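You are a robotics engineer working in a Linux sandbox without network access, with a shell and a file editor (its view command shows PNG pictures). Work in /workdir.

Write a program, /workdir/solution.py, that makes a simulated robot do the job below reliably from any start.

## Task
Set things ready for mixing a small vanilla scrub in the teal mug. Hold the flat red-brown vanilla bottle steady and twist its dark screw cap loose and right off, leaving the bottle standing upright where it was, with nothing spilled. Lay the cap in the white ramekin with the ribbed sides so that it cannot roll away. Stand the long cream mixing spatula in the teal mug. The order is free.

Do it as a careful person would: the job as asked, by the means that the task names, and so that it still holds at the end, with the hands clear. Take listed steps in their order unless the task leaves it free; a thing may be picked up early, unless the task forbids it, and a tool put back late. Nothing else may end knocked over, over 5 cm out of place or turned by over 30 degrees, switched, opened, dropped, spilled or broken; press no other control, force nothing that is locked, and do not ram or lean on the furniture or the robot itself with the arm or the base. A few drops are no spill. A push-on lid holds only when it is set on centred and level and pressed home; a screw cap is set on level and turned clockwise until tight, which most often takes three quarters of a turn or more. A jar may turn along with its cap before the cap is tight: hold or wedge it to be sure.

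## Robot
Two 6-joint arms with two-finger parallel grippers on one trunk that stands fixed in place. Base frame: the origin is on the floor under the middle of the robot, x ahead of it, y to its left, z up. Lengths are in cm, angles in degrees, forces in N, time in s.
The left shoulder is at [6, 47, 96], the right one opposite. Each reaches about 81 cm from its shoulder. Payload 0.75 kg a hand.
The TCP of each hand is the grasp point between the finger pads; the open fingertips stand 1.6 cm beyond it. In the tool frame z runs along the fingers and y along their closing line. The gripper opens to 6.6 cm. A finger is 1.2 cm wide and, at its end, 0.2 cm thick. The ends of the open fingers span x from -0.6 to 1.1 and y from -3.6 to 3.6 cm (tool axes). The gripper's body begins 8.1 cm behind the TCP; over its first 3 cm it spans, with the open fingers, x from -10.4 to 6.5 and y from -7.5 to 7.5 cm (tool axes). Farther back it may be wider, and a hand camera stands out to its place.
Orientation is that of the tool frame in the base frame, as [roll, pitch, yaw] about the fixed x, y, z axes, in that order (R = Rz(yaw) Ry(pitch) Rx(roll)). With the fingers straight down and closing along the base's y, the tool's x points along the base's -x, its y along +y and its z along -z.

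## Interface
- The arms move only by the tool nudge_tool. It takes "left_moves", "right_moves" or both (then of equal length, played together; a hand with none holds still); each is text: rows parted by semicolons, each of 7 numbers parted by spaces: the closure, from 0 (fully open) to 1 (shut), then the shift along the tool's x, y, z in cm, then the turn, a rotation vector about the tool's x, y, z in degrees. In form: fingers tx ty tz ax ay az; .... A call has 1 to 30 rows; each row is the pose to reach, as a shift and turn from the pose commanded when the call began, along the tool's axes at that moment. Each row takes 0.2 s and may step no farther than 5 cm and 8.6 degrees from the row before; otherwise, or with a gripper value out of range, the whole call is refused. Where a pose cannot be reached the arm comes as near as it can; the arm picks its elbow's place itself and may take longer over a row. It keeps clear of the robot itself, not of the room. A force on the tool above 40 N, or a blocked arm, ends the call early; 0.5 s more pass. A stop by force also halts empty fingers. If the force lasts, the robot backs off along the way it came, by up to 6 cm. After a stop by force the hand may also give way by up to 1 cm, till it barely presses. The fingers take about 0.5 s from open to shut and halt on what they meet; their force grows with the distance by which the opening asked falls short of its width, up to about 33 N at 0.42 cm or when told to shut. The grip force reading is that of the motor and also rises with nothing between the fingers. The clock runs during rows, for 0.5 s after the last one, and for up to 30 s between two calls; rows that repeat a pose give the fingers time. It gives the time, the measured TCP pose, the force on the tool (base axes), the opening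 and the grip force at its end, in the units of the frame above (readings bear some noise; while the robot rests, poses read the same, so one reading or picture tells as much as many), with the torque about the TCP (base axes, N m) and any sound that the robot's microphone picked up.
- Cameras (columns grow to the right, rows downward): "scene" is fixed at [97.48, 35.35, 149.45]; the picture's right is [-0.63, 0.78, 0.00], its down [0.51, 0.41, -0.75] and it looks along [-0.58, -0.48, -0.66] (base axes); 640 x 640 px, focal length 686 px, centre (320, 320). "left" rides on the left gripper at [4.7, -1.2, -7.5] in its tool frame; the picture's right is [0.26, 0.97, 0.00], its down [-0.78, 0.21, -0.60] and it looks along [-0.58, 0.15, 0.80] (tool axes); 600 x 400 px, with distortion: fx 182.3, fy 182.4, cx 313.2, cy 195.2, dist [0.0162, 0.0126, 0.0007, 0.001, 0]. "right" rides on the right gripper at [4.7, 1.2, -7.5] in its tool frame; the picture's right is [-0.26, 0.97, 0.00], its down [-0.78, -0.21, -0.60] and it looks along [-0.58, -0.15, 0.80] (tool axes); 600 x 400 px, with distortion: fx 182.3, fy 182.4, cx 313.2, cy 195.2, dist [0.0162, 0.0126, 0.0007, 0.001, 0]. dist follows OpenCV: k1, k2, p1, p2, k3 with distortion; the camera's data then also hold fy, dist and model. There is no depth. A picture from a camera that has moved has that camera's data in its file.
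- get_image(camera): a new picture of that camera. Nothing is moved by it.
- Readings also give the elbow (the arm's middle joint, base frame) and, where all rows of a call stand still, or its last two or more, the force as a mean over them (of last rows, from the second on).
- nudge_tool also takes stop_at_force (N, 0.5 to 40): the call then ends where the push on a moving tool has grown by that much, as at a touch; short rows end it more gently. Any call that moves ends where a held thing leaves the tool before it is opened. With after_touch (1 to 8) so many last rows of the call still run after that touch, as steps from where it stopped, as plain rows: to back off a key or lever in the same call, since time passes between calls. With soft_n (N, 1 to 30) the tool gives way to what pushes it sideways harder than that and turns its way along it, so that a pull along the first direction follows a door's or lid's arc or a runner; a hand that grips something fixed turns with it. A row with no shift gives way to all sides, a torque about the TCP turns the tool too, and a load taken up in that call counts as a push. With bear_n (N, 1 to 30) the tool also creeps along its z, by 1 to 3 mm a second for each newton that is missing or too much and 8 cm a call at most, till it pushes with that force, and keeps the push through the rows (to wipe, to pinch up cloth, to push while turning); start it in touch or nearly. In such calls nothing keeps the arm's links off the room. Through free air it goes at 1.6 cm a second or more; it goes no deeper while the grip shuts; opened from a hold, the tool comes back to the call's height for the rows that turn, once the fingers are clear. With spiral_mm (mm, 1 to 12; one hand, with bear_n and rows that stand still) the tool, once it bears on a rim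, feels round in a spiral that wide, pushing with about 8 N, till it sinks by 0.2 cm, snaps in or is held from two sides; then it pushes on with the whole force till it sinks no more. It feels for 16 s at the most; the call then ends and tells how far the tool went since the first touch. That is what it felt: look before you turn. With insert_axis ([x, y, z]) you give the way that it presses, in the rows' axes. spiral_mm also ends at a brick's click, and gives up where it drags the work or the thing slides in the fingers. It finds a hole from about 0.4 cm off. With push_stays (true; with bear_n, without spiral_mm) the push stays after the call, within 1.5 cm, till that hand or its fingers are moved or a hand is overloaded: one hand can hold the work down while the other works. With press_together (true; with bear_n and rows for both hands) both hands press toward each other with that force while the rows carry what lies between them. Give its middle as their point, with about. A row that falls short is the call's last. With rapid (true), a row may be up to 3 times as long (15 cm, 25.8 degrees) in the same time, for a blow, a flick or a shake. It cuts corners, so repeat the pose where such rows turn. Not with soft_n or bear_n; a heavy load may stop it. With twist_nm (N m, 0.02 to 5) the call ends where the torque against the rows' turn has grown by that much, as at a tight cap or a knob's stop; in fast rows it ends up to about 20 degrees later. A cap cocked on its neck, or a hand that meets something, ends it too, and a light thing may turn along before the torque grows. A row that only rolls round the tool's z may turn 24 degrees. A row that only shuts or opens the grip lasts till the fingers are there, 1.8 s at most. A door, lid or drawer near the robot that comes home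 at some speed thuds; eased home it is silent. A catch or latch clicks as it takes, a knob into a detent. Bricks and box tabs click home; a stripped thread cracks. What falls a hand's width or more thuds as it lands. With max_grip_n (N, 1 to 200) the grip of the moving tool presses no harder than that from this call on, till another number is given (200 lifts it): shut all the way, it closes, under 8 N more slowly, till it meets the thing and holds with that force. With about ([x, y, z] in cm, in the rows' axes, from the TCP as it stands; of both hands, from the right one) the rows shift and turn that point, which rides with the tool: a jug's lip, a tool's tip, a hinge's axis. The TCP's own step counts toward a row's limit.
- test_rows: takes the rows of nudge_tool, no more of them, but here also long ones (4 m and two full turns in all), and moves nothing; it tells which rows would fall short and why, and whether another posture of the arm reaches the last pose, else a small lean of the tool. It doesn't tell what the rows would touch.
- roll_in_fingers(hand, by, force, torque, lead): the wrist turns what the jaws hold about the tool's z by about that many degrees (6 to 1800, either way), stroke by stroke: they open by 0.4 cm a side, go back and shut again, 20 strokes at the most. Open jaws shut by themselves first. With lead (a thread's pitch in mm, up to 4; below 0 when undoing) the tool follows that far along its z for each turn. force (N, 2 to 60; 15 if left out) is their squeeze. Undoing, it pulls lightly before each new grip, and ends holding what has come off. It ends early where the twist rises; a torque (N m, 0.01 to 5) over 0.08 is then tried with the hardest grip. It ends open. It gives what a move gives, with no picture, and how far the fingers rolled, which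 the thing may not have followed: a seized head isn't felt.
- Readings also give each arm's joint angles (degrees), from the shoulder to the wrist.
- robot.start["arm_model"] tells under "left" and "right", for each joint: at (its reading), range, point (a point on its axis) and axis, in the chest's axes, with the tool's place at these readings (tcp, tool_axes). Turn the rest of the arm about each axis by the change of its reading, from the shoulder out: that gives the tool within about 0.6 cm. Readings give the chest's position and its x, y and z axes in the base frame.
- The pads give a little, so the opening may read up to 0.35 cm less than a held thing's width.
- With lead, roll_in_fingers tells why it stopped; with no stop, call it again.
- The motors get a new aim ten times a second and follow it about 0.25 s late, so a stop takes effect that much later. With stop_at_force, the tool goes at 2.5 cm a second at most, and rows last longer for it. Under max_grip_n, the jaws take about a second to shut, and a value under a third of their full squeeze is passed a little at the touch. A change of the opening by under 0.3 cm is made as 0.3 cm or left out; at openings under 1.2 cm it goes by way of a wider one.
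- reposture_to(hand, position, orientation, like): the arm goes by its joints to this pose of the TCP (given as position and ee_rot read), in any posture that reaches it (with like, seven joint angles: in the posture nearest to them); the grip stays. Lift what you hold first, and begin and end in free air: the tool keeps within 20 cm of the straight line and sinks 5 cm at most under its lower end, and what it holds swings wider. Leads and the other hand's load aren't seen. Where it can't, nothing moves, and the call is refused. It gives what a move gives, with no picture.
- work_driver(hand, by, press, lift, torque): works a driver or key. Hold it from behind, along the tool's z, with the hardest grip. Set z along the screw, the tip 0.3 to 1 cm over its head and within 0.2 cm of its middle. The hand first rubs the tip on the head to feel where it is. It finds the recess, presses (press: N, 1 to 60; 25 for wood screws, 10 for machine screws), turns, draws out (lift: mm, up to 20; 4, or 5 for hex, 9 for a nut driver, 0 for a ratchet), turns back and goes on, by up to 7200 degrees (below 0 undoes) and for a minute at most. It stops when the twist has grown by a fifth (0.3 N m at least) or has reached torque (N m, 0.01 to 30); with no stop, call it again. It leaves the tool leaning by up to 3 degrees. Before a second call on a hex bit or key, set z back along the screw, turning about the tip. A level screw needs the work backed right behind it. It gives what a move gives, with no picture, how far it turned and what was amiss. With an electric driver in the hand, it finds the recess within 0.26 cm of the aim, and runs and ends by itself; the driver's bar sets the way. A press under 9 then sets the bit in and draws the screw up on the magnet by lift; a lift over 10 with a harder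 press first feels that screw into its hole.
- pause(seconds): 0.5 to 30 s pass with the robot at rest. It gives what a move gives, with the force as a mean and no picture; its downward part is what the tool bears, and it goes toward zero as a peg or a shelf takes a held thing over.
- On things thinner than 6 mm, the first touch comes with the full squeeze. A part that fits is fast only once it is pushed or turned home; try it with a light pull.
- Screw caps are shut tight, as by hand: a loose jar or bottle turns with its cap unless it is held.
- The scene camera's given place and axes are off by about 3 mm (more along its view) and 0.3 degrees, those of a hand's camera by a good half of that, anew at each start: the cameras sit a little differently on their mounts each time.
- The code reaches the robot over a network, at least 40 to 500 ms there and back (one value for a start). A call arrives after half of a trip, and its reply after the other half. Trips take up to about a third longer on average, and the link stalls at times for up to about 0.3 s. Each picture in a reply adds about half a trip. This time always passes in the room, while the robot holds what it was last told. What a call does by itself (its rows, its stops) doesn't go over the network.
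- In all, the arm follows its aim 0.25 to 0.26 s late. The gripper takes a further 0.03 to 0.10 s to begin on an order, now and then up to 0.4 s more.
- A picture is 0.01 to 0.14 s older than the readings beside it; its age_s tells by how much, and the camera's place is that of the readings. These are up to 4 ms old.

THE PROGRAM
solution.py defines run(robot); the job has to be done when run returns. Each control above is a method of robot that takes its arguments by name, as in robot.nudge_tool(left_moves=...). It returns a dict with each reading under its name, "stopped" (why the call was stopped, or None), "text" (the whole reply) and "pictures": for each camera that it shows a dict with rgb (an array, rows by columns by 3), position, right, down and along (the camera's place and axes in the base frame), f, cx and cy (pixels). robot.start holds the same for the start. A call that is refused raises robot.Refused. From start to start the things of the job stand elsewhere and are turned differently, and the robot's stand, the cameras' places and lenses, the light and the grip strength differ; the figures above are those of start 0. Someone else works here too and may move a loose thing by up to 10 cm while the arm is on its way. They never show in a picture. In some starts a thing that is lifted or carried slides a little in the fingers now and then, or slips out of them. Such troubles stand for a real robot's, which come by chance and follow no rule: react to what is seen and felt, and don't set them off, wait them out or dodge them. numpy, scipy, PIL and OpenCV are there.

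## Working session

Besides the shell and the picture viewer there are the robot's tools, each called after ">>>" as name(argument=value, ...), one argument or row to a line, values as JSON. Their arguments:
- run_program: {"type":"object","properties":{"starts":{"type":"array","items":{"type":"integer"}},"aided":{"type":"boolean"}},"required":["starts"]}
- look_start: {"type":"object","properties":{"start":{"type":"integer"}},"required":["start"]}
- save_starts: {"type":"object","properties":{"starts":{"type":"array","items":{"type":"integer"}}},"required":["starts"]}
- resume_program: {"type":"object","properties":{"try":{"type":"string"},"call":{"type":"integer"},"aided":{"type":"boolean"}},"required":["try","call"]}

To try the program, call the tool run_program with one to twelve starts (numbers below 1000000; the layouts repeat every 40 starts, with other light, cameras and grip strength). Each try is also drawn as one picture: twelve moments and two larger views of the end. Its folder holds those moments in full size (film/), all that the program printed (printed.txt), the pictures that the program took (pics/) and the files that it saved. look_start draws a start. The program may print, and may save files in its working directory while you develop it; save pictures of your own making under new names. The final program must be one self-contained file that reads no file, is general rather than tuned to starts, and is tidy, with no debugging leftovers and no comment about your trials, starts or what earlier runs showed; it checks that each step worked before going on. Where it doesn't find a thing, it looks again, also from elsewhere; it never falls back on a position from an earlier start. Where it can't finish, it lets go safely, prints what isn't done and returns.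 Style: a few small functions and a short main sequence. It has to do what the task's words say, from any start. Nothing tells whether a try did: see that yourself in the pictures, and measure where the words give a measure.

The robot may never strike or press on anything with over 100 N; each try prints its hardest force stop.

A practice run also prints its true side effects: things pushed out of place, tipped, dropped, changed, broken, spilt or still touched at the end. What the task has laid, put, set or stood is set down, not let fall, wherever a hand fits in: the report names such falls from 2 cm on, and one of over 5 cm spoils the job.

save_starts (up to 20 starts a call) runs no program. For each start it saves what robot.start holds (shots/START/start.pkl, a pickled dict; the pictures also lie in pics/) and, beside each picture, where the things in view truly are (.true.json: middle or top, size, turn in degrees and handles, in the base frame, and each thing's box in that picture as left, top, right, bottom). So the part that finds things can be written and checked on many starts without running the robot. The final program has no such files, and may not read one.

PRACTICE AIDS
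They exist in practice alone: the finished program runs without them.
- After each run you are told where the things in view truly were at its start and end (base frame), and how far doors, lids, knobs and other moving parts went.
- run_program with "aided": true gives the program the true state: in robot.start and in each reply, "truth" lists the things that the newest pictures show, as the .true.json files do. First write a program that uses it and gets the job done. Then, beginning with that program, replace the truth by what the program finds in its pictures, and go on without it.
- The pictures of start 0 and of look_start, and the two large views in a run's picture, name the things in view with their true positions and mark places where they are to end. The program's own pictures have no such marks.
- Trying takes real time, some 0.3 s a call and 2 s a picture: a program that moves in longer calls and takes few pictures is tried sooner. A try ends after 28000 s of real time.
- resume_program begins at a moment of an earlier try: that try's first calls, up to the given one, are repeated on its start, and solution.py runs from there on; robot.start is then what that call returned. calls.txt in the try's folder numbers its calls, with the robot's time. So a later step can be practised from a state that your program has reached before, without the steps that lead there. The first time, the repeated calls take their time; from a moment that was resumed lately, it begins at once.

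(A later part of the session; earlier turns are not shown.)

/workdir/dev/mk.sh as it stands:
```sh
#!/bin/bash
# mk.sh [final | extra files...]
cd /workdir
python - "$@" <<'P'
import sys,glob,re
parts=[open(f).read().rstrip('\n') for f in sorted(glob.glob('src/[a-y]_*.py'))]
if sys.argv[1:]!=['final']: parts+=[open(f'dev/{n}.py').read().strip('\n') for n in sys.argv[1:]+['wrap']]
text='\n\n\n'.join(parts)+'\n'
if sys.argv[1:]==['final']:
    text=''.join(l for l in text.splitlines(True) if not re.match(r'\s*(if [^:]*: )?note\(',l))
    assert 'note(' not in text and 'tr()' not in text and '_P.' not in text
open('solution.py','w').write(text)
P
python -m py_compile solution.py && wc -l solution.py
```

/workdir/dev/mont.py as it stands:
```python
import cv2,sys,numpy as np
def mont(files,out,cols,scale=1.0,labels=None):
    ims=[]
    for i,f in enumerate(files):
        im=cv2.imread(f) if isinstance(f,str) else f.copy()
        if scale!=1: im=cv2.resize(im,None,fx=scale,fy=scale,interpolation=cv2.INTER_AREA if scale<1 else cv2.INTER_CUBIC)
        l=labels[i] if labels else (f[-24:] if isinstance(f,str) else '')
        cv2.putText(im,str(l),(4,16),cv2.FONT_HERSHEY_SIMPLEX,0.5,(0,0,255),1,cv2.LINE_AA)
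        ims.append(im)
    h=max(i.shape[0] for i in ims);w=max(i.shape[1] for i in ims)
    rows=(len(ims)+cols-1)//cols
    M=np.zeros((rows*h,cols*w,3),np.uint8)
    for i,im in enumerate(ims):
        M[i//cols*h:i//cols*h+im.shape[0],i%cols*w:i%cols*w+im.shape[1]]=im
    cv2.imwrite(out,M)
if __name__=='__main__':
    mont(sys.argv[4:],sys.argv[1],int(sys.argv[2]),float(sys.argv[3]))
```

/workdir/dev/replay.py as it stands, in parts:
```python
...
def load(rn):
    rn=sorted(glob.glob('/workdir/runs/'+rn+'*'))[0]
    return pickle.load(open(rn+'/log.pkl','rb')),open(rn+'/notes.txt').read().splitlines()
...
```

```bash
cd /workdir && for r in runs/03[1345]_*; do n=$(grep -c "took spatula" $r/notes.txt); k=$(grep -c "left the tool" $r/notes.txt); echo "$r took=$n slips=$k  $(grep 'took spatula\|left the tool' $r/notes.txt | sed -e 's/.*took spatula \([0-9.]*\).*/\1/' -e 's/.*stopped in row \([0-9]*\).*/SLIP(r\1)/' | tr '\n' ' ')"; done
```

```text
runs/031_start102 took=2 slips=0  0.87 1.29 
runs/031_start129 took=1 slips=0  1.22 
runs/031_start90 took=1 slips=0  0.92 
runs/031_start91 took=1 slips=0  1.24 
runs/031_start93 took=2 slips=0  1.01 1.18 
runs/031_start94 took=3 slips=2  0.99 1.33 SLIP(r11) SLIP(r11) 1.18 
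runs/031_start95 took=2 slips=0  1.19 1.22 
runs/031_start96 took=1 slips=0  1.17 
runs/031_start97 took=2 slips=0  1.12 1.22 
runs/033_start100 took=1 slips=0  1.26 
runs/033_start101 took=1 slips=0  1.32 
runs/033_start105 took=2 slips=0  1.04 1.15 
runs/033_start106 took=2 slips=0  1.12 1.18 
runs/033_start107 took=1 slips=0  1.2 
runs/033_start110 took=1 slips=0  1.33 
runs/033_start111 took=2 slips=0  1.13 1.14 
runs/033_start98 took=1 slips=0  1.3 
runs/033_start99 took=1 slips=0  1.13 
runs/034_start101 took=1 slips=0  1.29 
runs/034_start107 took=1 slips=0  1.2 
runs/034_start113 took=2 slips=0  0.85 1.15 
runs/034_start114 took=1 slips=0  1.23 
runs/034_start115 took=1 slips=0  1.15 
runs/034_start116 took=1 slips=0  1.2 
runs/034_start117 took=1 slips=0  1.32 
runs/034_start118 took=2 slips=0  1.24 1.32 
runs/034_start120 took=2 slips=0  0.85 1.31 
runs/035_start121 took=1 slips=0  1.22 
runs/035_start122 took=1 slips=0  1.14 
runs/035_start124 took=3 slips=2  1.12 1.15 SLIP(r7) SLIP(r7) 1.29 
runs/035_start125 took=3 slips=2  1.16 1.16 SLIP(r4) SLIP(r4) 1.13 
runs/035_start126 took=1 slips=0  1.15 
runs/035_start127 took=2 slips=0  1.14 1.14 
runs/035_start128 took=1 slips=0  1.16 
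runs/035_start132 took=2 slips=0  1.14 1.14 
runs/035_start143 took=5 slips=6  1.16 SLIP(r7) SLIP(r7) 1.04 1.23 SLIP(r8) SLIP(r8) 1.18 SLIP(r5) SLIP(r5) 1.31 
```

```bash
cd /workdir/dev && cat > sl.py <<'P'
import sys,glob,pickle,numpy as np
for rn,ks in (('035_start143',(133,246,296)),('035_start125',(209,)),('035_start124',(269,))):
    L=pickle.load(open('/workdir/runs/'+rn+'/log.pkl','rb'))
    for k0 in ks:
        print('==',rn,k0)
        for k in range(k0-6,k0+3):
            n,kw,o=L[k]
            if n=='get_image': print(k,'img',kw);continue
            h=[x for x in kw if x.endswith('moves')]
            if not h: print(k,n);continue
            s=h[0][:-6]
            print(k,s,'rows',kw[h[0]].count(';')+1,'t%.1f'%o['time'],o[s+'_position'],o[s+'_ee_rot'],'w',o[s+'_grip_width'],'gf',o[s+'_grip_force'],'F',o[s+'_contact_force'],(o['stopped'] or '')[:60], [l for l in o['text'].splitlines() if 'sound' in l.lower() or 'heard' in l.lower()])
P
python sl.py; ls ../runs/035_start143/pics | head
```

```text
Traceback (most recent call last):
  File "/workdir/dev/sl.py", line 3, in <module>
    L=pickle.load(open('/workdir/runs/'+rn+'/log.pkl','rb'))
                  ~~~~^^^^^^^^^^^^^^^^^^^^^^^^^^^^^^^^^^^^^
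FileNotFoundError: [Errno 2] No such file or directory: '/workdir/runs/035_start143/log.pkl'
ls: cannot access '../runs/035_start143/pics': No such file or directory
```

```bash
cd /workdir && ls runs/035_start143 | grep -v jpg; sed -n '128,138p;242,250p;290,300p' runs/035_start143/calls.txt | cut -c1-330; ls runs/035_start143 | grep jpg | tr '\n' ' '; cat dev/sm.py; ls runs/034_start114 | grep -v jpg; ls -la dev | head -80
```

```text
calls.txt
film.png
notes.txt
printed.txt
snaps.pkl
solution.py
128 225.1 s get_image
129 226.6 s nudge_tool
130 226.7 s get_image
131 228.4 s nudge_tool
132 229.4 s nudge_tool
133 231.7 s nudge_tool
134 232.5 s nudge_tool
135 233.3 s nudge_tool
136 234.2 s nudge_tool
137 235.2 s nudge_tool
138 237.0 s nudge_tool
242 416.4 s nudge_tool
243 416.5 s get_image
244 418.4 s nudge_tool
245 419.4 s nudge_tool
246 422.1 s nudge_tool
247 422.8 s nudge_tool
248 423.6 s nudge_tool
249 424.6 s nudge_tool
250 426.4 s nudge_tool
290 483.4 s nudge_tool
291 484.4 s nudge_tool
292 486.8 s nudge_tool
293 486.8 s get_image
294 487.0 s get_image
295 487.1 s get_image
296 489.7 s nudge_tool
297 490.5 s nudge_tool
298 491.2 s nudge_tool
299 492.9 s nudge_tool
300 496.0 s nudge_tool
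ov_005_scene.jpg ov_008_left.jpg ov_011_left.jpg ov_014_left.jpg ov_015_scene.jpg ov_020_right.jpg ov_023_right.jpg ov_026_right.jpg ov_027_scene.jpg ov_035_scene.jpg ov_036_left.jpg ov_038_left.jpg ov_040_left.jpg ov_046_right.jpg ov_048_right.jpg ov_050_right.jpg ov_089_left.jpg ov_091_left.jpg ov_104_scene.jpg ov_105_right.jpg ov_108_scene.jpg ov_109_right.jpg ov_111_scene.jpg ov_112_right.jpg ov_118_right.jpg ov_121_scene.jpg ov_125_scene.jpg ov_126_left.jpg ov_128_left.jpg ov_130_left.jpg ov_142_scene.jpg ov_145_left.jpg ov_148_left.jpg ov_151_left.jpg ov_152_scene.jpg ov_157_right.jpg ov_160_right.jpg ov_163_right.jpg ov_164_scene.jpg ov_170_scene.jpg ov_171_left.jpg ov_173_left.jpg ov_178_left.jpg ov_182_scene.jpg ov_183_left.jpg ov_184_right.jpg ov_199_scene.jpg ov_207_scene.jpg ov_210_left.jpg ov_213_left.jpg ov_216_left.jpg ov_217_scene.jpg ov_222_right.jpg ov_225_right.jpg ov_228_right.jpg ov_229_scene.jpg ov_235_scene.jpg ov_236_right.jpg ov_238_right.jpg ov_243_right.jpg ov_255_scene.jpg ov_258_left.jpg ov_261_left.jpg ov_264_left.jpg ov_265_scene.jpg ov_270_right.jpg ov_273_right.jpg ov_276_right.jpg ov_277_scene.jpg ov_283_scene.jpg ov_284_right.jpg ov_287_right.jpg ov_289_right.jpg ov_293_scene.jpg ov_294_left.jpg ov_295_right.jpg ov_302_scene.jpg ov_305_left.jpg ov_308_left.jpg ov_311_left.jpg ov_312_scene.jpg ov_317_right.jpg ov_320_right.jpg ov_323_right.jpg ov_324_scene.jpg ov_330_scene.jpg ov_331_right.jpg ov_333_right.jpg ov_338_right.jpg ov_342_scene.jpg ov_343_left.jpg ov_344_right.jpg ov_349_scene.jpg ov_350_left.jpg ov_351_right.jpg ov_352_scene.jpg ov_353_right.jpg ov_357_scene.jpg ov_358_right.jpg ov_361_scene.jpg ov_362_right.jpg ov_368_right.jpg ov_373_scene.jpg ov_374_scene.jpg import sys,glob,cv2
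from mont import mont
# sm.py cols scale RUN:idx,idx ...
ims=[];lab=[]
for a in sys.argv[3:]:
    r,ks=a.split(':');r=r.replace('_','_start');rn=glob.glob('/workdir/runs/'+r)[0]
    for k in ks.split(','):
        im=cv2.imread(glob.glob(rn+'/ov_%03d_*'%int(k))[0])
        ims.append(cv2.resize(im,(400,400),interpolation=cv2.INTER_AREA) if im.shape[0]==640 and len(sys.argv[2])<4 else im);lab.append(r[9:]+' '+k)
mont(ims,'/workdir/dev/z.png',int(sys.argv[1]),float(sys.argv[2]),lab)
calls.txt
film.png
notes.txt
printed.txt
snaps.pkl
solution.py
total 17504
drwxr-xr-x  3 agent agent    4096 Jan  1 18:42 .
drwxr-xr-x 11 agent agent    4096 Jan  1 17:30 ..
-rw-r--r--  1 agent agent   13153 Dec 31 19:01 D.pkl
-rw-r--r--  1 agent agent    1580 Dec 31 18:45 base.py
-rw-r--r--  1 agent agent    1295 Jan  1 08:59 c1.py
-rw-r--r--  1 agent agent    1300 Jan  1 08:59 c2.py
-rw-r--r--  1 agent agent     810 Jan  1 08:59 c3.py
-rw-r--r--  1 agent agent    2882 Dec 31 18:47 cal.py
-rw-r--r--  1 agent agent     751 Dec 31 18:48 cal2.py
-rw-r--r--  1 agent agent    1664 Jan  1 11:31 carve.py
-rw-r--r--  1 agent agent    1199 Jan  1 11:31 carve2.py
-rw-r--r--  1 agent agent     414 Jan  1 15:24 dropcap.py
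-rw-r--r--  1 agent agent    1529 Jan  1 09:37 e.py
-rw-r--r--  1 agent agent    1717 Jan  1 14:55 e1.py
-rw-r--r--  1 agent agent    3502 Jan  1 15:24 e2.py
-rw-r--r--  1 agent agent    4149 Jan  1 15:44 e3.py
-rw-r--r--  1 agent agent     552 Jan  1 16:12 e4.py
-rw-r--r--  1 agent agent     554 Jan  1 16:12 e5.py
-rw-r--r--  1 agent agent     686 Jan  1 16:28 e6.py
-rw-r--r--  1 agent agent    2532 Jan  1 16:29 e7.py
-rw-r--r--  1 agent agent      19 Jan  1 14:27 early.py
-rw-r--r--  1 agent agent     256 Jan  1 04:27 ed.py
-rw-r--r--  1 agent agent    2450 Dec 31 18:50 feas.py
-rw-r--r--  1 agent agent    1556 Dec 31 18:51 feas2.py
-rw-r--r--  1 agent agent    2267 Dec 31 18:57 fitshape.py
-rw-r--r--  1 agent agent     594 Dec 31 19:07 fr.py
-rw-r--r--  1 agent agent    1089 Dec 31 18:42 g.py
-rw-r--r--  1 agent agent     530 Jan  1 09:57 g1.py
-rw-r--r--  1 agent agent    1264 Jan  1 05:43 h1.py
-rw-r--r--  1 agent agent     794 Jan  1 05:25 h2.py
-rw-r--r--  1 agent agent     802 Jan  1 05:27 h3.py
-rw-r--r--  1 agent agent    1138 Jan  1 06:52 h4.py
-rw-r--r--  1 agent agent     636 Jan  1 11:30 hb.py
-rw-r--r--  1 agent agent    2275 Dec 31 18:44 kin.py
-rw-r--r--  1 agent agent    1024 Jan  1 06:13 kn.py
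-rw-r--r--  1 agent agent    1148 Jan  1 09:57 lag1.py
-rw-r--r--  1 agent agent     949 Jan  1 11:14 lag2.py
-rw-r--r--  1 agent agent    1025 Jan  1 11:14 lag3.py
-rw-r--r--  1 agent agent     291 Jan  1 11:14 lag4.py
-rw-r--r--  1 agent agent     830 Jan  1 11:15 lag5.py
-rw-r--r--  1 agent agent     615 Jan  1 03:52 lg.py
-rw-r--r--  1 agent agent    2418 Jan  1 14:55 lib.py
-rw-r--r--  1 agent agent    1864 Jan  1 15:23 lint.py
-rw-r--r--  1 agent agent 3429508 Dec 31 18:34 m0.png
-rw-r--r--  1 agent agent     280 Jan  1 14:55 m1.py
-rw-r--r--  1 agent agent 2939630 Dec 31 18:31 m10.png
-rw-r--r--  1 agent agent 3555873 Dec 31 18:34 m12.png
-rw-r--r--  1 agent agent 3488356 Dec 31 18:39 m24.png
-rw-r--r--  1 agent agent 1153836 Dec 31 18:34 m36.png
-rw-r--r--  1 agent agent     607 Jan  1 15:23 mk.sh
-rw-r--r--  1 agent agent     859 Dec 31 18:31 mont.py
-rw-r--r--  1 agent agent     993 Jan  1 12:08 near.py
-rw-r--r--  1 agent agent    1024 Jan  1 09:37 p1.py
-rw-r--r--  1 agent agent    2000 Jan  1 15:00 p1a.txt
-rw-r--r--  1 agent agent    1816 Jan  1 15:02 p1b.txt
-rw-r--r--  1 agent agent     213 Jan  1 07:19 p2.py
-rw-r--r--  1 agent agent     520 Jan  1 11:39 p3.py
-rw-r--r--  1 agent agent    1275 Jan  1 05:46 p4.py
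-rw-r--r--  1 agent agent     664 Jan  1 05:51 p5.py
-rw-r--r--  1 agent agent     450 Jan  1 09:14 p6.py
-rw-r--r--  1 agent agent    3832 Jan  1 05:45 pa.txt
-rw-r--r--  1 agent agent    3884 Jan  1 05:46 pb.txt
-rw-r--r--  1 agent agent     922 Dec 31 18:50 plat.py
-rw-r--r--  1 agent agent     496 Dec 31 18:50 plat2.py
-rw-r--r--  1 agent agent    1311 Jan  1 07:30 probe_flip.py
-rw-r--r--  1 agent agent     357 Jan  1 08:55 q1.py
-rw-r--r--  1 agent agent     587 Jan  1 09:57 q2.py
-rw-r--r--  1 agent agent    1301 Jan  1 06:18 r1.py
-rw-r--r--  1 agent agent     766 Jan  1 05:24 replay.py
-rw-r--r--  1 agent agent     713 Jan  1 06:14 resnap.py
-rw-r--r--  1 agent agent    1023 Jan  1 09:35 s1.py
-rw-r--r--  1 agent agent     942 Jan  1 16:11 s10.py
-rw-r--r--  1 agent agent     645 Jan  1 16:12 s11.py
-rw-r--r--  1 agent agent     975 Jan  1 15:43 s9.py
-rw-r--r--  1 agent agent     643 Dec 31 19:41 sh.py
-rw-r--r--  1 agent agent     757 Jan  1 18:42 sl.py
-rw-r--r--  1 agent agent     506 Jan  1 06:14 sm.py
-rw-r--r--  1 agent agent    1350 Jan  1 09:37 snap.py
drwxr-xr-x  2 agent agent    4096 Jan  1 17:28 src_old
```

```bash
cd /workdir/dev && python sm.py 3 1 035_143:130,142,243,255,289,293,295,302,344 && python -c "
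from PIL import Image; print(Image.open('z.png').size)"
```

```text
(1800, 1200)
```

View /workdir/dev/z.png

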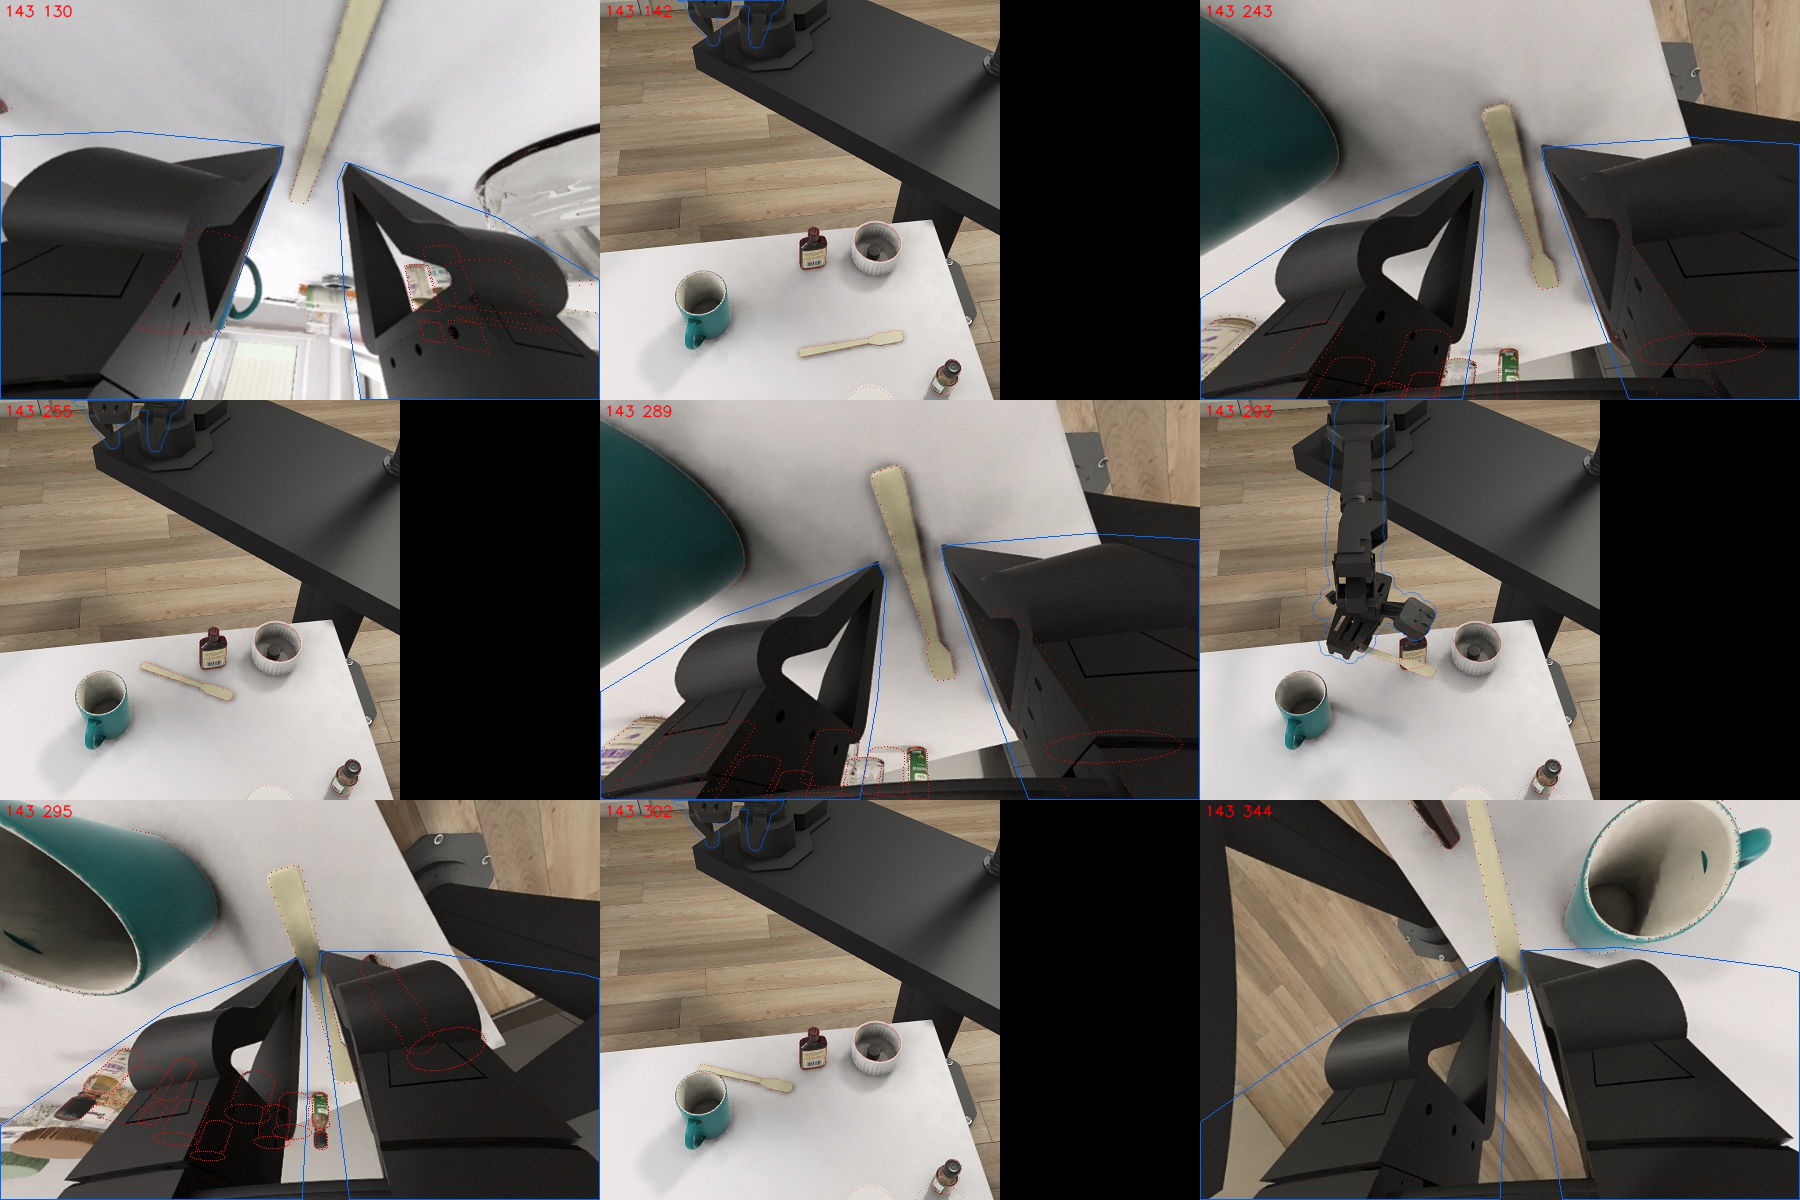

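```bash
cd /workdir && cp -r src src_bak31 && bash dev/mk.sh final && python dev/lint.py | grep -v "undefined top\|unused \[\]"; sed -n 1,330p solution.py
```

```text
1755 solution.py
unused top []
attrs never read set()
big align 35
"""Uncap the vanilla bottle, lay the cap in the ramekin, stand the spatula in the mug.

Lengths are in cm and angles in degrees, in the robot's base frame. The scene camera
finds the things; each hand's camera then tells where that hand truly is among them.
"""
import collections
import contextlib
import copy
import functools
import itertools
import math
from dataclasses import dataclass, replace

import cv2
import numpy as np
from scipy import ndimage
from scipy.linalg import block_diag
from scipy.spatial.distance import cdist
from scipy.spatial.transform import Rotation

TABLE = 76.0
UP = np.array([0.0, 0.0, 1.0])
SIDE = {"left": -1, "right": 1}


class Trouble(Exception):
    """A step did not work out."""


class Stopped(Trouble):
    """A move ended early."""


# ---------------------------------------------------------------- poses and kinematics

def spin(vector):
    """Rotation matrix of a rotation vector."""
    return cv2.Rodrigues(np.radians(vector))[0]


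def turn_of(matrix):
    """Rotation vector of a rotation matrix."""
    return Rotation.from_matrix(matrix).as_rotvec(degrees=True)


def rz(angle):
    c, s = math.cos(math.radians(angle)), math.sin(math.radians(angle))
    return np.array([[c, -s, 0], [s, c, 0], [0, 0, 1]])


def ry(angle):
    c, s = math.cos(math.radians(angle)), math.sin(math.radians(angle))
    return np.array([[c, 0, s], [0, 1, 0], [-s, 0, c]])


def bearing(vector):
    return np.degrees(np.arctan2(vector[1], vector[0]))


def aim(heading, tilt=0, roll=0):
    """Tool axes with the fingers tilted from straight down toward a heading."""
    return rz(heading) @ ry(180 - tilt) @ rz(roll)


@dataclass(frozen=True)
class Pose:
    p: np.ndarray
    R: np.ndarray

    def __matmul__(self, other):
        return Pose(self.p + self.R @ other.p, self.R @ other.R)

    def inverse(self):
        return Pose(-self.R.T @ self.p, self.R.T)

    def place(self, points):
        return self.p + np.asarray(points) @ self.R.T

    def moved(self, shift, turn=None):
        """Shifted, and turned about its own origin, along the base's axes."""
        return Pose(self.p + shift, self.R if turn is None else spin(turn) @ self.R)

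    def offset_to(self, other):
        return np.r_[other.p - self.p, turn_of(other.R @ self.R.T)]

    def span_to(self, other):
        """The length of the way to another pose, with 2.5 degrees counted as 1 cm."""
        offset = self.offset_to(other)
        return max(np.linalg.norm(offset[:3]), np.linalg.norm(offset[3:]) / 2.5)

    def back(self, distance):
        """Drawn back along its own z."""
        return self.moved(-distance * self.R[:, 2])

    def toward(self, other, shares):
        """Poses on the straight way to another one."""
        offset = self.offset_to(other)
        return [self.moved(share * offset[:3], share * offset[3:]) for share in shares]


def on_table(x, y, yaw=0, height=0):
    return Pose(np.array([x, y, TABLE + height]), rz(yaw))


UPPER_ARM, FOREARM, HAND, ELBOW_BEND = 30.59, 30.0, 19.97, 11.31
JOINT_LOW = np.array([-174, -103, 20, -174, -104, -174])
JOINT_HIGH = np.array([174, 69.8, 174, 174, 125, 174])


def in_range(q, margin=0):
    return np.all((JOINT_LOW + margin < q) & (q < JOINT_HIGH - margin))


def shoulder(side):
    return np.array([6.0, -47.0 * SIDE[side], 96.0])


def forward(side, q):
    """Tool pose and elbow point at six joint angles."""
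    s = SIDE[side]
    waist = rz(s * q[0])
    elbow = shoulder(side) + UPPER_ARM * (waist @ ry(q[1] + ELBOW_BEND))[:, 2]
    forearm = waist @ ry(q[1] + q[2])
    R = forearm @ rz(s * q[3]) @ ry(q[4]) @ rz(s * q[5])
    return Pose(elbow + FOREARM * forearm[:, 2] + HAND * R[:, 2], R), elbow


def postures(side, pose):
    """The joint angles that reach a tool pose: two sets, or none."""
    s = SIDE[side]
    wrist = pose.p - HAND * pose.R[:, 2] - shoulder(side)
    cosine = (wrist @ wrist - UPPER_ARM ** 2 - FOREARM ** 2) / (2 * UPPER_ARM * FOREARM)
    if abs(cosine) > 1:
        return []
    bend = np.arccos(cosine)
    lean = np.arctan2(np.hypot(*wrist[:2]), wrist[2]) - np.arctan2(
        FOREARM * np.sin(bend), UPPER_ARM + FOREARM * cosine)
    arm = [s * bearing(wrist), np.degrees(lean) - ELBOW_BEND, np.degrees(bend) + ELBOW_BEND]
    W = (rz(bearing(wrist)) @ ry(arm[1] + arm[2])).T @ pose.R
    pitch = np.degrees(np.arccos(np.clip(W[2, 2], -1, 1)))
    return [np.array(arm + [s * bearing(k * W[:2, 2]), k * pitch, s * bearing(k * W[2, :2] * [-1, 1])])
            for k in (1, -1)]


FINGER_BALLS = 24


@functools.lru_cache
def hand_balls(opening):
    """The gripper as balls (x, y, z, radius) in the tool frame, the fingers first."""
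    finger = [(0, .3, 1, .6), (0, .4, -.3, .9), (-.7, .9, -1.8, 1), (.7, .9, -1.8, 1), (-1.2, 1.1, -3.2, 1.2),
              (1.3, 1.1, -3.2, 1.2), *[(x, y, z, 1.3) for x in (-1.6, 0, 1.7) for y, z in ((1.4, -4.7), (1.7, -6.4))]]
    balls = [(x, s * (y + opening / 2), z, r) for s in (-1, 1) for x, y, z, r in finger]
    balls += [(s * (2.3 - .17 * abs(y)), y, -8.5, 1.3) for s in (-1, 0, 1) for y in np.linspace(-6.4, 6.4, 9)]
    balls += [(x, y, z, .6) for x in (-1.8, 1.8) for y in (-7, 7) for z in (-7.8, -9.3)]
    balls += [(5.4, y, -8.3, 1.1) for y in (-1.3, 1.3)]
    balls += [(x, y, z, 1.3) for y in (-1.1, 1.1)
              for x, z in [(-9.4, -11), (-9.9, -12), (-7.6, -12), (-8, -13), (-5, -12.8)]]
    return np.array(balls + [(0, 0, z, 3.2) for z in (-12, -15, -18, -20)])


def arm_balls(side, tool, elbow, opening):
    """Gripper, forearm and upper arm as balls in the base frame."""
    hand, steps, wrist = hand_balls(opening), np.arange(1, 9)[:, None] / 8, tool.back(HAND).p
    centres = [tool.place(hand[:, :3]), wrist + steps * (elbow - wrist), elbow + steps * (shoulder(side) - elbow)]
    return np.column_stack([np.concatenate(centres), np.append(hand[:, 3], [3.6] * 16)])


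def apart(balls, others):
    """The least gap between two sets of balls."""
    return (cdist(balls[:, :3], others[:, :3]) - balls[:, 3:] - others[:, 3]).min()


# ---------------------------------------------------------------- shapes and pictures

def drum(radius, *heights, long=0.0, wide=0.0):
    """Corner points of a cylinder, or of a box with rounded upright edges."""
    a = np.radians(np.arange(7.5, 360, 15))
    rim = np.c_[radius * np.cos(a) + long * np.sign(np.cos(a)), radius * np.sin(a) + wide * np.sign(np.sin(a))]
    return np.concatenate([np.c_[rim, np.full(len(a), z)] for z in heights])


def plate(outline, thickness):
    """Corner points of a flat part, from (x, half width) pairs."""
    return np.array([(x, s * w, z) for x, w in outline for s in (-1, 1) for z in (0, thickness)])


CAP_SEAT, BARE_NECK = 9.0, 1.9


@dataclass(frozen=True)
class Shape:
    """A bulk to keep clear of, and convex parts with mouths that a colour cue sets off in pictures.

    The bulk is a rounded box: half length and half width of its core, radius, height, and if it is hollow.
    Where the shape truly is, edges back about the usual share of its outline.
    """
    bulk: tuple
    cue: str = ""
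    parts: tuple = ()
    mouths: tuple = ()
    usual: float = .9


BODY = np.r_[drum(.8, .05, 6.8, long=1.5, wide=.4), drum(.95, 7.9)]
SPATULA = (plate([(-8.68, .5), (-8.45, .71), (2.9, .43)], .35),
           plate([(2.9, .5), (4.6, 1.03), (8.3, 1.03), (8.73, .7)], .2))
SHAPES = {
    "capped bottle": Shape((1.2, 0, 1.25, 10.5, False), "dark",
                           (BODY, drum(.95, 7.9, 9), drum(1.17, 9.05, 10.42))),
    "bottle": Shape((1.2, 0, 1.25, 10.2, False), "dark", (BODY, drum(.95, 7.9, 10.2)), (), .8),
    "cap": Shape((0, 0, 1.2, 1.5, False), "dark", (drum(1.17, .05, 1.42),)),
    "mug": Shape((0, 0, 3.9, 9.5, True), "teal", (np.r_[drum(3.83, .55, 9.6), drum(3.45, .05)],),
                 (drum(3.75, 9.5),), .55),
    "handle": Shape((1.4, 0, .7, 8.7, False), "teal", (plate([(-1.8, .5), (1.9, .5)], 8.6),)),
    "ramekin": Shape((0, 0, 4.45, 4.6, True), "light", (), (drum(4.07, 4.5),)),
    "spatula": Shape((7.8, 0, 1, .5, False), "cream", SPATULA),
    "any lean": Shape((0, 0, 7.3, 6, False)),
    "end": Shape((), "cream", (plate([(-8.68, .5), (-8.45, .71), (-4, .6)], .35),)),
    "jar": Shape((0, 0, 3.7, 5.9, False), "either", (drum(3.1, .1, 4.5),), (drum(3.65, 5.8),)),
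    "vial": Shape((0, 0, 1.6, 8.3, False), "dark", (drum(1.5, .1, 5.2), drum(1.05, 6.5, 8.25))),
    "table": Shape((200, 200, 0, 40, False)),
    "stand": Shape((30, 60, 0, 7.3, False)),
}
FINGER = np.array([(x, y, z) for x, z, *sides in [
    (-.6, 1.7, 0, .3), (.7, 1.7, 0, .3), (2.8, -4.2, .3, 2.3), (2.4, -5.2, .3, 4), (2.5, -8, .4, 4.2),
    (-2.7, -8, .5, 4.2), (-2.7, -4, .4, 2.3)] for y in sides])


def colour_cues(rgb, white):
    """Pictures in which a step of 1 is a clear edge of the thing that the cue stands for."""
    r, g, b = np.moveaxis(cv2.GaussianBlur(rgb, (0, 0), .7) / white, 2, 0)
    light = (r + g + b) / 3
    return {"dark": -np.minimum(g, .9) / .12,
            "teal": np.maximum(g - r, .01) / .04,
            "light": np.log(np.maximum(light, .3)) / .05,
            "either": np.log(np.maximum(g, .1)) / .02,
            "cream": np.clip((g - b - 1.5 * np.maximum(r - g, 0)) / light.clip(.6), 0, .2) / .025}


class View:
    """A picture, the pose of its camera and the pixels that the robot hides."""

    def __init__(self, name, picture):
        self.name = name
        axes = np.array([picture[k] for k in ("right", "down", "along")]).T
        self.camera = Pose(np.array(picture["position"], float), Rotation.from_matrix(axes).as_matrix())
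        self.focal = np.array([picture["f"], picture.get("fy", picture["f"])])
        self.centre = np.array([picture["cx"], picture["cy"]]) - .5
        self.lens = picture.get("dist", np.zeros(5))
        self.rgb = np.asarray(picture["rgb"], np.float32)
        self.hidden = np.zeros(self.rgb.shape[:2], np.uint8)
        self.white = self.table_colour()
        self.cues = colour_cues(self.rgb, self.white)
        self.edge_cache = {}

    def project(self, points, camera=None):
        camera = camera or self.camera
        local = (points - camera.p) @ camera.R
        x, y = np.moveaxis(np.clip(local[..., :2] / np.maximum(local[..., 2:], .05), -2.2, 2.2), -1, 0)
        k1, k2, p1, p2, _ = self.lens
        rr = x * x + y * y
        gain = 1 + k1 * rr + k2 * rr * rr
        bent = [x * gain + 2 * p1 * x * y + p2 * (rr + 2 * x * x), y * gain + p1 * (rr + 2 * y * y) + 2 * p2 * x * y]
        return np.stack(bent, -1) * self.focal + self.centre

    def pick(self, image, pixels, outside=0):
        """Values of an image at the nearest pixels."""
        u, v = np.moveaxis(np.rint(pixels).astype(int), -1, 0)
        height, width = image.shape[:2]
        inside = (u >= 0) & (u < width) & (v >= 0) & (v < height)
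        return np.where(inside, image[v.clip(0, height - 1), u.clip(0, width - 1)], outside)

    def table_colour(self):
        x, y = np.mgrid[25:80:1., -45:45:1.]
        pixels = self.project(np.stack([x, y, np.full_like(x, TABLE)], -1).reshape(-1, 3))
        colours = np.stack([self.pick(self.rgb[..., k], pixels, -1) for k in range(3)], -1)
        colours = colours[colours[:, 0] >= 0]
        if len(colours) < 50:
            colours = self.rgb[::8, ::8].reshape(-1, 3)
        return np.median(colours[colours.sum(1) >= np.percentile(colours.sum(1), 70)], 0).clip(40)

    def in_front(self, points):
        local = (points - self.camera.p) @ self.camera.R
        return 2.2 * local[:, 2] > np.hypot(local[:, 0], local[:, 1])

    def shadow(self, *bodies):
        """The pixels that convex bodies cover. They are given by their corners and may reach behind the camera."""
        mask = np.zeros_like(self.hidden)
        for corners in bodies:
            front = self.in_front(corners)
            if not front.all():
                steps, inner = np.linspace(0, 1, 12)[:, None, None, None], corners[front, None]
                corners = (inner + steps * (corners[~front] - inner)).reshape(-1, 3)
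                corners = corners[self.in_front(corners)]
            if len(corners):
                cv2.fillConvexPoly(mask, cv2.convexHull(np.rint(self.project(corners)).astype(np.int32)), 1)
        return mask

    def hide_balls(self, balls):
        depth = (balls[:, :3] - self.camera.p) @ self.camera.R[:, 2]
        for centre, size, z in zip(self.project(balls[:, :3]), balls[:, 3] + .6, depth):
            if z > size:
                cv2.circle(self.hidden, tuple(map(int, centre)), int(self.focal[0] * size / z), 1, -1)

    def without(self, things):
        """The same view with some things hidden."""
        view, shapes = copy.copy(self), [SHAPES[thing.shape] for thing in things]
        corners = [np.concatenate([*shape.parts, *shape.mouths]) for shape in shapes]
        bodies = [thing.pose.place(np.r_[points, points * [1, 1, 0]]) for thing, points in zip(things, corners)]
        view.hidden, view.edge_cache = cv2.dilate(self.shadow(*bodies), np.ones((9, 9))) | self.hidden, {}
        return view

    def hide_fingers(self, tool, opening):
        self.hidden |= self.shadow(*(tool.place((FINGER + [0, opening / 2, 0]) * [1, s, 1]) for s in (-1, 1)))

    def edges(self, cue, reach):
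        """For eight outward directions: how clear an edge of a cue lies within reach of each pixel."""
        if (cue, reach) not in self.edge_cache:
            gx, gy = (cv2.Sobel(self.cues[cue], cv2.CV_32F, *d, scale=1 / 8) for d in ((1, 0), (0, 1)))
            disc = cv2.getStructuringElement(cv2.MORPH_ELLIPSE, (2 * reach + 1,) * 2)
            maps = []
            for a in np.radians(np.arange(0, 360, 45)):
                along, across = -gx * np.cos(a) - gy * np.sin(a), gx * np.sin(a) - gy * np.cos(a)
                along = abs(along) if cue == "either" else along
                clear = np.clip(along - .7 * abs(across), 0, 1) * (self.hidden == 0)
                maps.append(cv2.blur(cv2.dilate(clear.astype(np.float32), disc), (reach, reach)))
            self.edge_cache[cue, reach] = maps
        return self.edge_cache[cue, reach]
```

```bash
cd /workdir && sed -n 330,505p solution.py
```

```text
@dataclass(eq=False)
class Thing:
    shape: str
    pose: Pose


def outline(view, thing, count=70):
    """Points along a thing's outline in a view (in the thing's frame) and their outward normals."""
    shape, loops = SHAPES[thing.shape], []
    for corners in (*shape.parts, *shape.mouths):
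        pixels = view.project(thing.pose.place(corners)).astype(np.float32)
        ring = cv2.convexHull(pixels, returnPoints=False)[:, 0]
        loops.append((corners[np.r_[ring, ring[0]]], pixels[np.r_[ring, ring[0]]]))
    spacing = np.clip(sum(cv2.arcLength(pixels, False) for _, pixels in loops) / count, .1, 12)
    points, normals = [], []
    for n, (corners, pixels) in enumerate(loops):
        steps = np.diff(pixels, axis=0)
        run = np.r_[0, np.cumsum(np.linalg.norm(steps, axis=1) + 1e-6)]
        at = np.arange(spacing / 2, run[-1], spacing)
        side = np.searchsorted(run, at) - 1
        spots = np.stack([np.interp(at, run, corners[:, k]) for k in range(3)], 1)
        outward = steps[side][:, ::-1] * [1, -1] / np.diff(run)[side, None]
        if n < len(shape.parts):
            free = [all(cv2.pointPolygonTest(other, tuple(beyond), False) < 0 for _, other in loops)
                    for beyond in view.project(thing.pose.place(spots)) + 1.5 * outward]
            spots, outward = spots[free], outward[free]
        points.append(spots)
        normals.append(outward if n < len(shape.parts) else -outward)
    return np.concatenate(points), np.concatenate(normals)


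def edge_score(view, thing, pixels, normals, reach):
    """How well edges back an outline, for each of many placings of it in the picture."""
    maps = view.edges(SHAPES[thing.shape].cue, reach)
    bins = np.rint(bearing(normals.T) / 45).astype(int) % 8
    return sum(view.pick(maps[b], pixels[..., bins == b, :]).sum(-1) for b in range(8)) / max(len(bins), 1)


def edge_offsets(view, thing, pixels, normals, reach):
    """Distance along each normal to the best edge, and how clear that edge is (0 to 1)."""
    steps = np.arange(-reach - 2, reach + 3)
    line = (pixels[:, None] + steps[:, None] * normals[:, None]).astype(np.float32)
    values = cv2.remap(view.cues[SHAPES[thing.shape].cue], line, None, cv2.INTER_LINEAR, None, cv2.BORDER_REPLICATE)
    fall = (values[:, :-2] - values[:, 2:]) / 2
    peak = (fall[:, 1:-1] >= fall[:, :-2]) & (fall[:, 1:-1] >= fall[:, 2:])
    merit = peak * fall[:, 1:-1].clip(0, 1.5) * np.exp(-.5 * (steps[2:-2] / reach) ** 2)
    best, rows = merit.argmax(1), np.arange(len(pixels))
    before, top, after = (fall[rows, best + k] for k in range(3))
    offset = best - reach + np.clip(.5 * (after - before) / (2 * top - before - after + 1e-6), -.5, .5)
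    return offset, np.clip(1.5 * top - .25, 0, 1) * (merit.max(1) > 0)


def outline_in_sight(view, thing):
    """The points, normals and pixels of the part of an outline that the robot does not hide."""
    points, normals = outline(view, thing)
    pixels = view.project(thing.pose.place(points))
    seen = (view.pick(view.hidden, pixels + 3 * normals, 1) + view.pick(view.hidden, pixels - 2 * normals, 1)) == 0
    return points[seen], normals[seen], pixels[seen]


def backing(view, thing):
    """The share of a thing's outline that is in sight, and how well edges back that (about 1 if it is there)."""
    points, normals, pixels = outline_in_sight(view, thing)
    if len(points) < 5:
        return 0.0, 0.0
    offset, clear = edge_offsets(view, thing, pixels, normals, 3)
    backed = np.mean(clear * np.exp(-.5 * (offset / 1.3) ** 2))
    return len(points) / len(outline(view, thing)[0]), backed / SHAPES[thing.shape].usual


def in_sight(view, thing):
    return len(outline_in_sight(view, thing)[0]) > 12


def missing(view, thing):
    """Tell if enough of a thing's outline is in sight, and yet most of that has no edge near it."""
    _, normals, pixels = outline_in_sight(view, thing)
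    reach = int(np.clip(.3 * view.focal[0] / np.linalg.norm(thing.pose.p - view.camera.p), 3, 7))
    return in_sight(view, thing) and edge_score(view, thing, pixels, normals, reach) < .53 * SHAPES[thing.shape].usual


def align(view, things, slacks, tool=None, sway=np.zeros((6, 0)), guess=(), reaches=(8, 6, 4, 3, 2, 2)):
    """Shift things, and the tool that bears the camera, till outlines and edges agree.

    A slack is how far a thing may be off (x, y, z, and the turns about them); the columns of sway
    are the ways in which the tool may be off. Gives how much of each way it is, and the doubt left.
    """
    start = [tool or view.camera] + [thing.pose for thing in things]
    mount, ways = start[0].inverse() @ view.camera, sway.shape[1]
    spread = block_diag(sway, *map(np.diag, slacks))
    state = np.r_[guess, np.zeros(spread.shape[1] - len(guess))]
    for reach in (*reaches, None):
        poses = [pose.moved(x[:3], x[3:]) for pose, x in zip(start, (spread @ state).reshape(-1, 6))]
        view.camera = poses[0] @ mount if tool else view.camera
        for thing, pose in zip(things, poses[1:]):
            thing.pose = pose
        if reach is None:
            return state[:ways], np.linalg.inv(firmness)[:ways, :ways]
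        firmness, pull = np.eye(len(state)), -state
        for n, thing in enumerate(things, 1):
            points, normals, pixels = outline_in_sight(view, thing)
            if not len(points):
                continue
            offset, clear = edge_offsets(view, thing, pixels, normals, reach)
            rates = np.zeros((len(points), len(spread)))
            for k, step in enumerate(np.eye(6) * .01):
                moved = view.project(thing.pose.moved(step[:3], step[3:]).place(points))
                rates[:, 6 * n + k] = ((moved - pixels) * normals).sum(1) * 100
                if tool:
                    moved = view.project(thing.pose.place(points), poses[0].moved(step[:3], step[3:]) @ mount)
                    rates[:, k] = ((moved - pixels) * normals).sum(1) * 100
            rates = rates @ spread
            weight = clear / (1 + (2.5 * offset / reach) ** 2) / 1.5 ** 2
            firmness += rates.T @ (weight[:, None] * rates)
            pull = pull + rates.T @ (weight * offset)
        state = state + np.linalg.solve(firmness, pull)


def register(view, things, tool, sway):
    """A first guess for align: of many ways in which the tool may be off, the one that edges back best."""
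    guesses = np.random.default_rng(0).normal(size=(4000, sway.shape[1])) * np.linspace(0, 2, 4000)[:, None] ** .3
    offsets = guesses @ sway.T
    turns, scores = Rotation.from_rotvec(offsets[:, 3:], degrees=True).as_matrix(), -.012 * (guesses ** 2).sum(1)
    for thing in things:
        points, normals = outline(view, thing, 30)
        as_seen = (thing.pose.place(points) - tool.p - offsets[:, None, :3]) @ turns + tool.p
        scores += edge_score(view, thing, view.project(as_seen), normals, 5)
    return guesses[scores.argmax()]


WORK_AREA = list(itertools.product(range(28, 80, 15), range(-45, 46, 15)))
STANDING = np.array([2, 2, 0, 0, 0, 20])
YAWS = {"capped bottle": range(0, 180, 30), "bottle": range(0, 180, 30), "spatula": range(0, 360, 6)}


def search(view, shape, tries=6):
    """The likeliest poses of a shape that stands on the table."""
    block = np.mgrid[-7:8:1., -7:8:1., 0:1].reshape(3, -1).T
    guesses = []
    for (x, y), yaw in itertools.product(WORK_AREA, YAWS.get(shape, [0])):
        thing = Thing(shape, on_table(x, y, yaw))
        reach = int(np.clip(.6 * view.focal[0] / np.linalg.norm(thing.pose.p - view.camera.p), 3, 8)) // 2 * 2 + 1
        points, normals = outline(view, thing, 40)
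        scores = edge_score(view, thing, view.project(thing.pose.place(points) + block[:, None]), normals, reach)
        guesses.append((scores.max(), Thing(shape, thing.pose.moved(block[scores.argmax()]))))
    found = []
    for _, thing in sorted(guesses, key=lambda guess: -guess[0]):
        alike = sum(np.linalg.norm(thing.pose.p - other.pose.p) < 3 for other in found)
        if len(found) < tries and alike < (3 if shape in YAWS else 1):
            align(view, [thing], [STANDING])
            found.append(thing)
    return found


def support(views, thing):
    """How well all views together back a thing, each with a little play: about 1 if it is there and in sight."""
    twins = [replace(thing) for _ in views]
    for view, twin in zip(views, twins):
        align(view, [twin], [STANDING / 4], reaches=(6, 4, 3, 2))
    seen, backed = np.array([backing(view, twin) for view, twin in zip(views, twins)]).T
    shifts = np.array([np.linalg.norm(twin.pose.p - thing.pose.p) for twin in twins])
    return seen @ (backed - shifts / 10) / max(seen.sum(), .6)


def locate(views, shape, others):
    """The thing of a shape that the views back best, clear of some others, and how well they back it."""
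    views = [view.without(others) for view in views]
    found = [thing for view in views for thing in search(view, shape)
             if not others or gaps(others, bulk_balls(shape, thing.pose)[:, :3], True).min() > 0]
    return max([(thing, support(views, thing)) for thing in found], key=lambda pair: pair[1], default=(None, 0))


# ---------------------------------------------------------------- the arms
```

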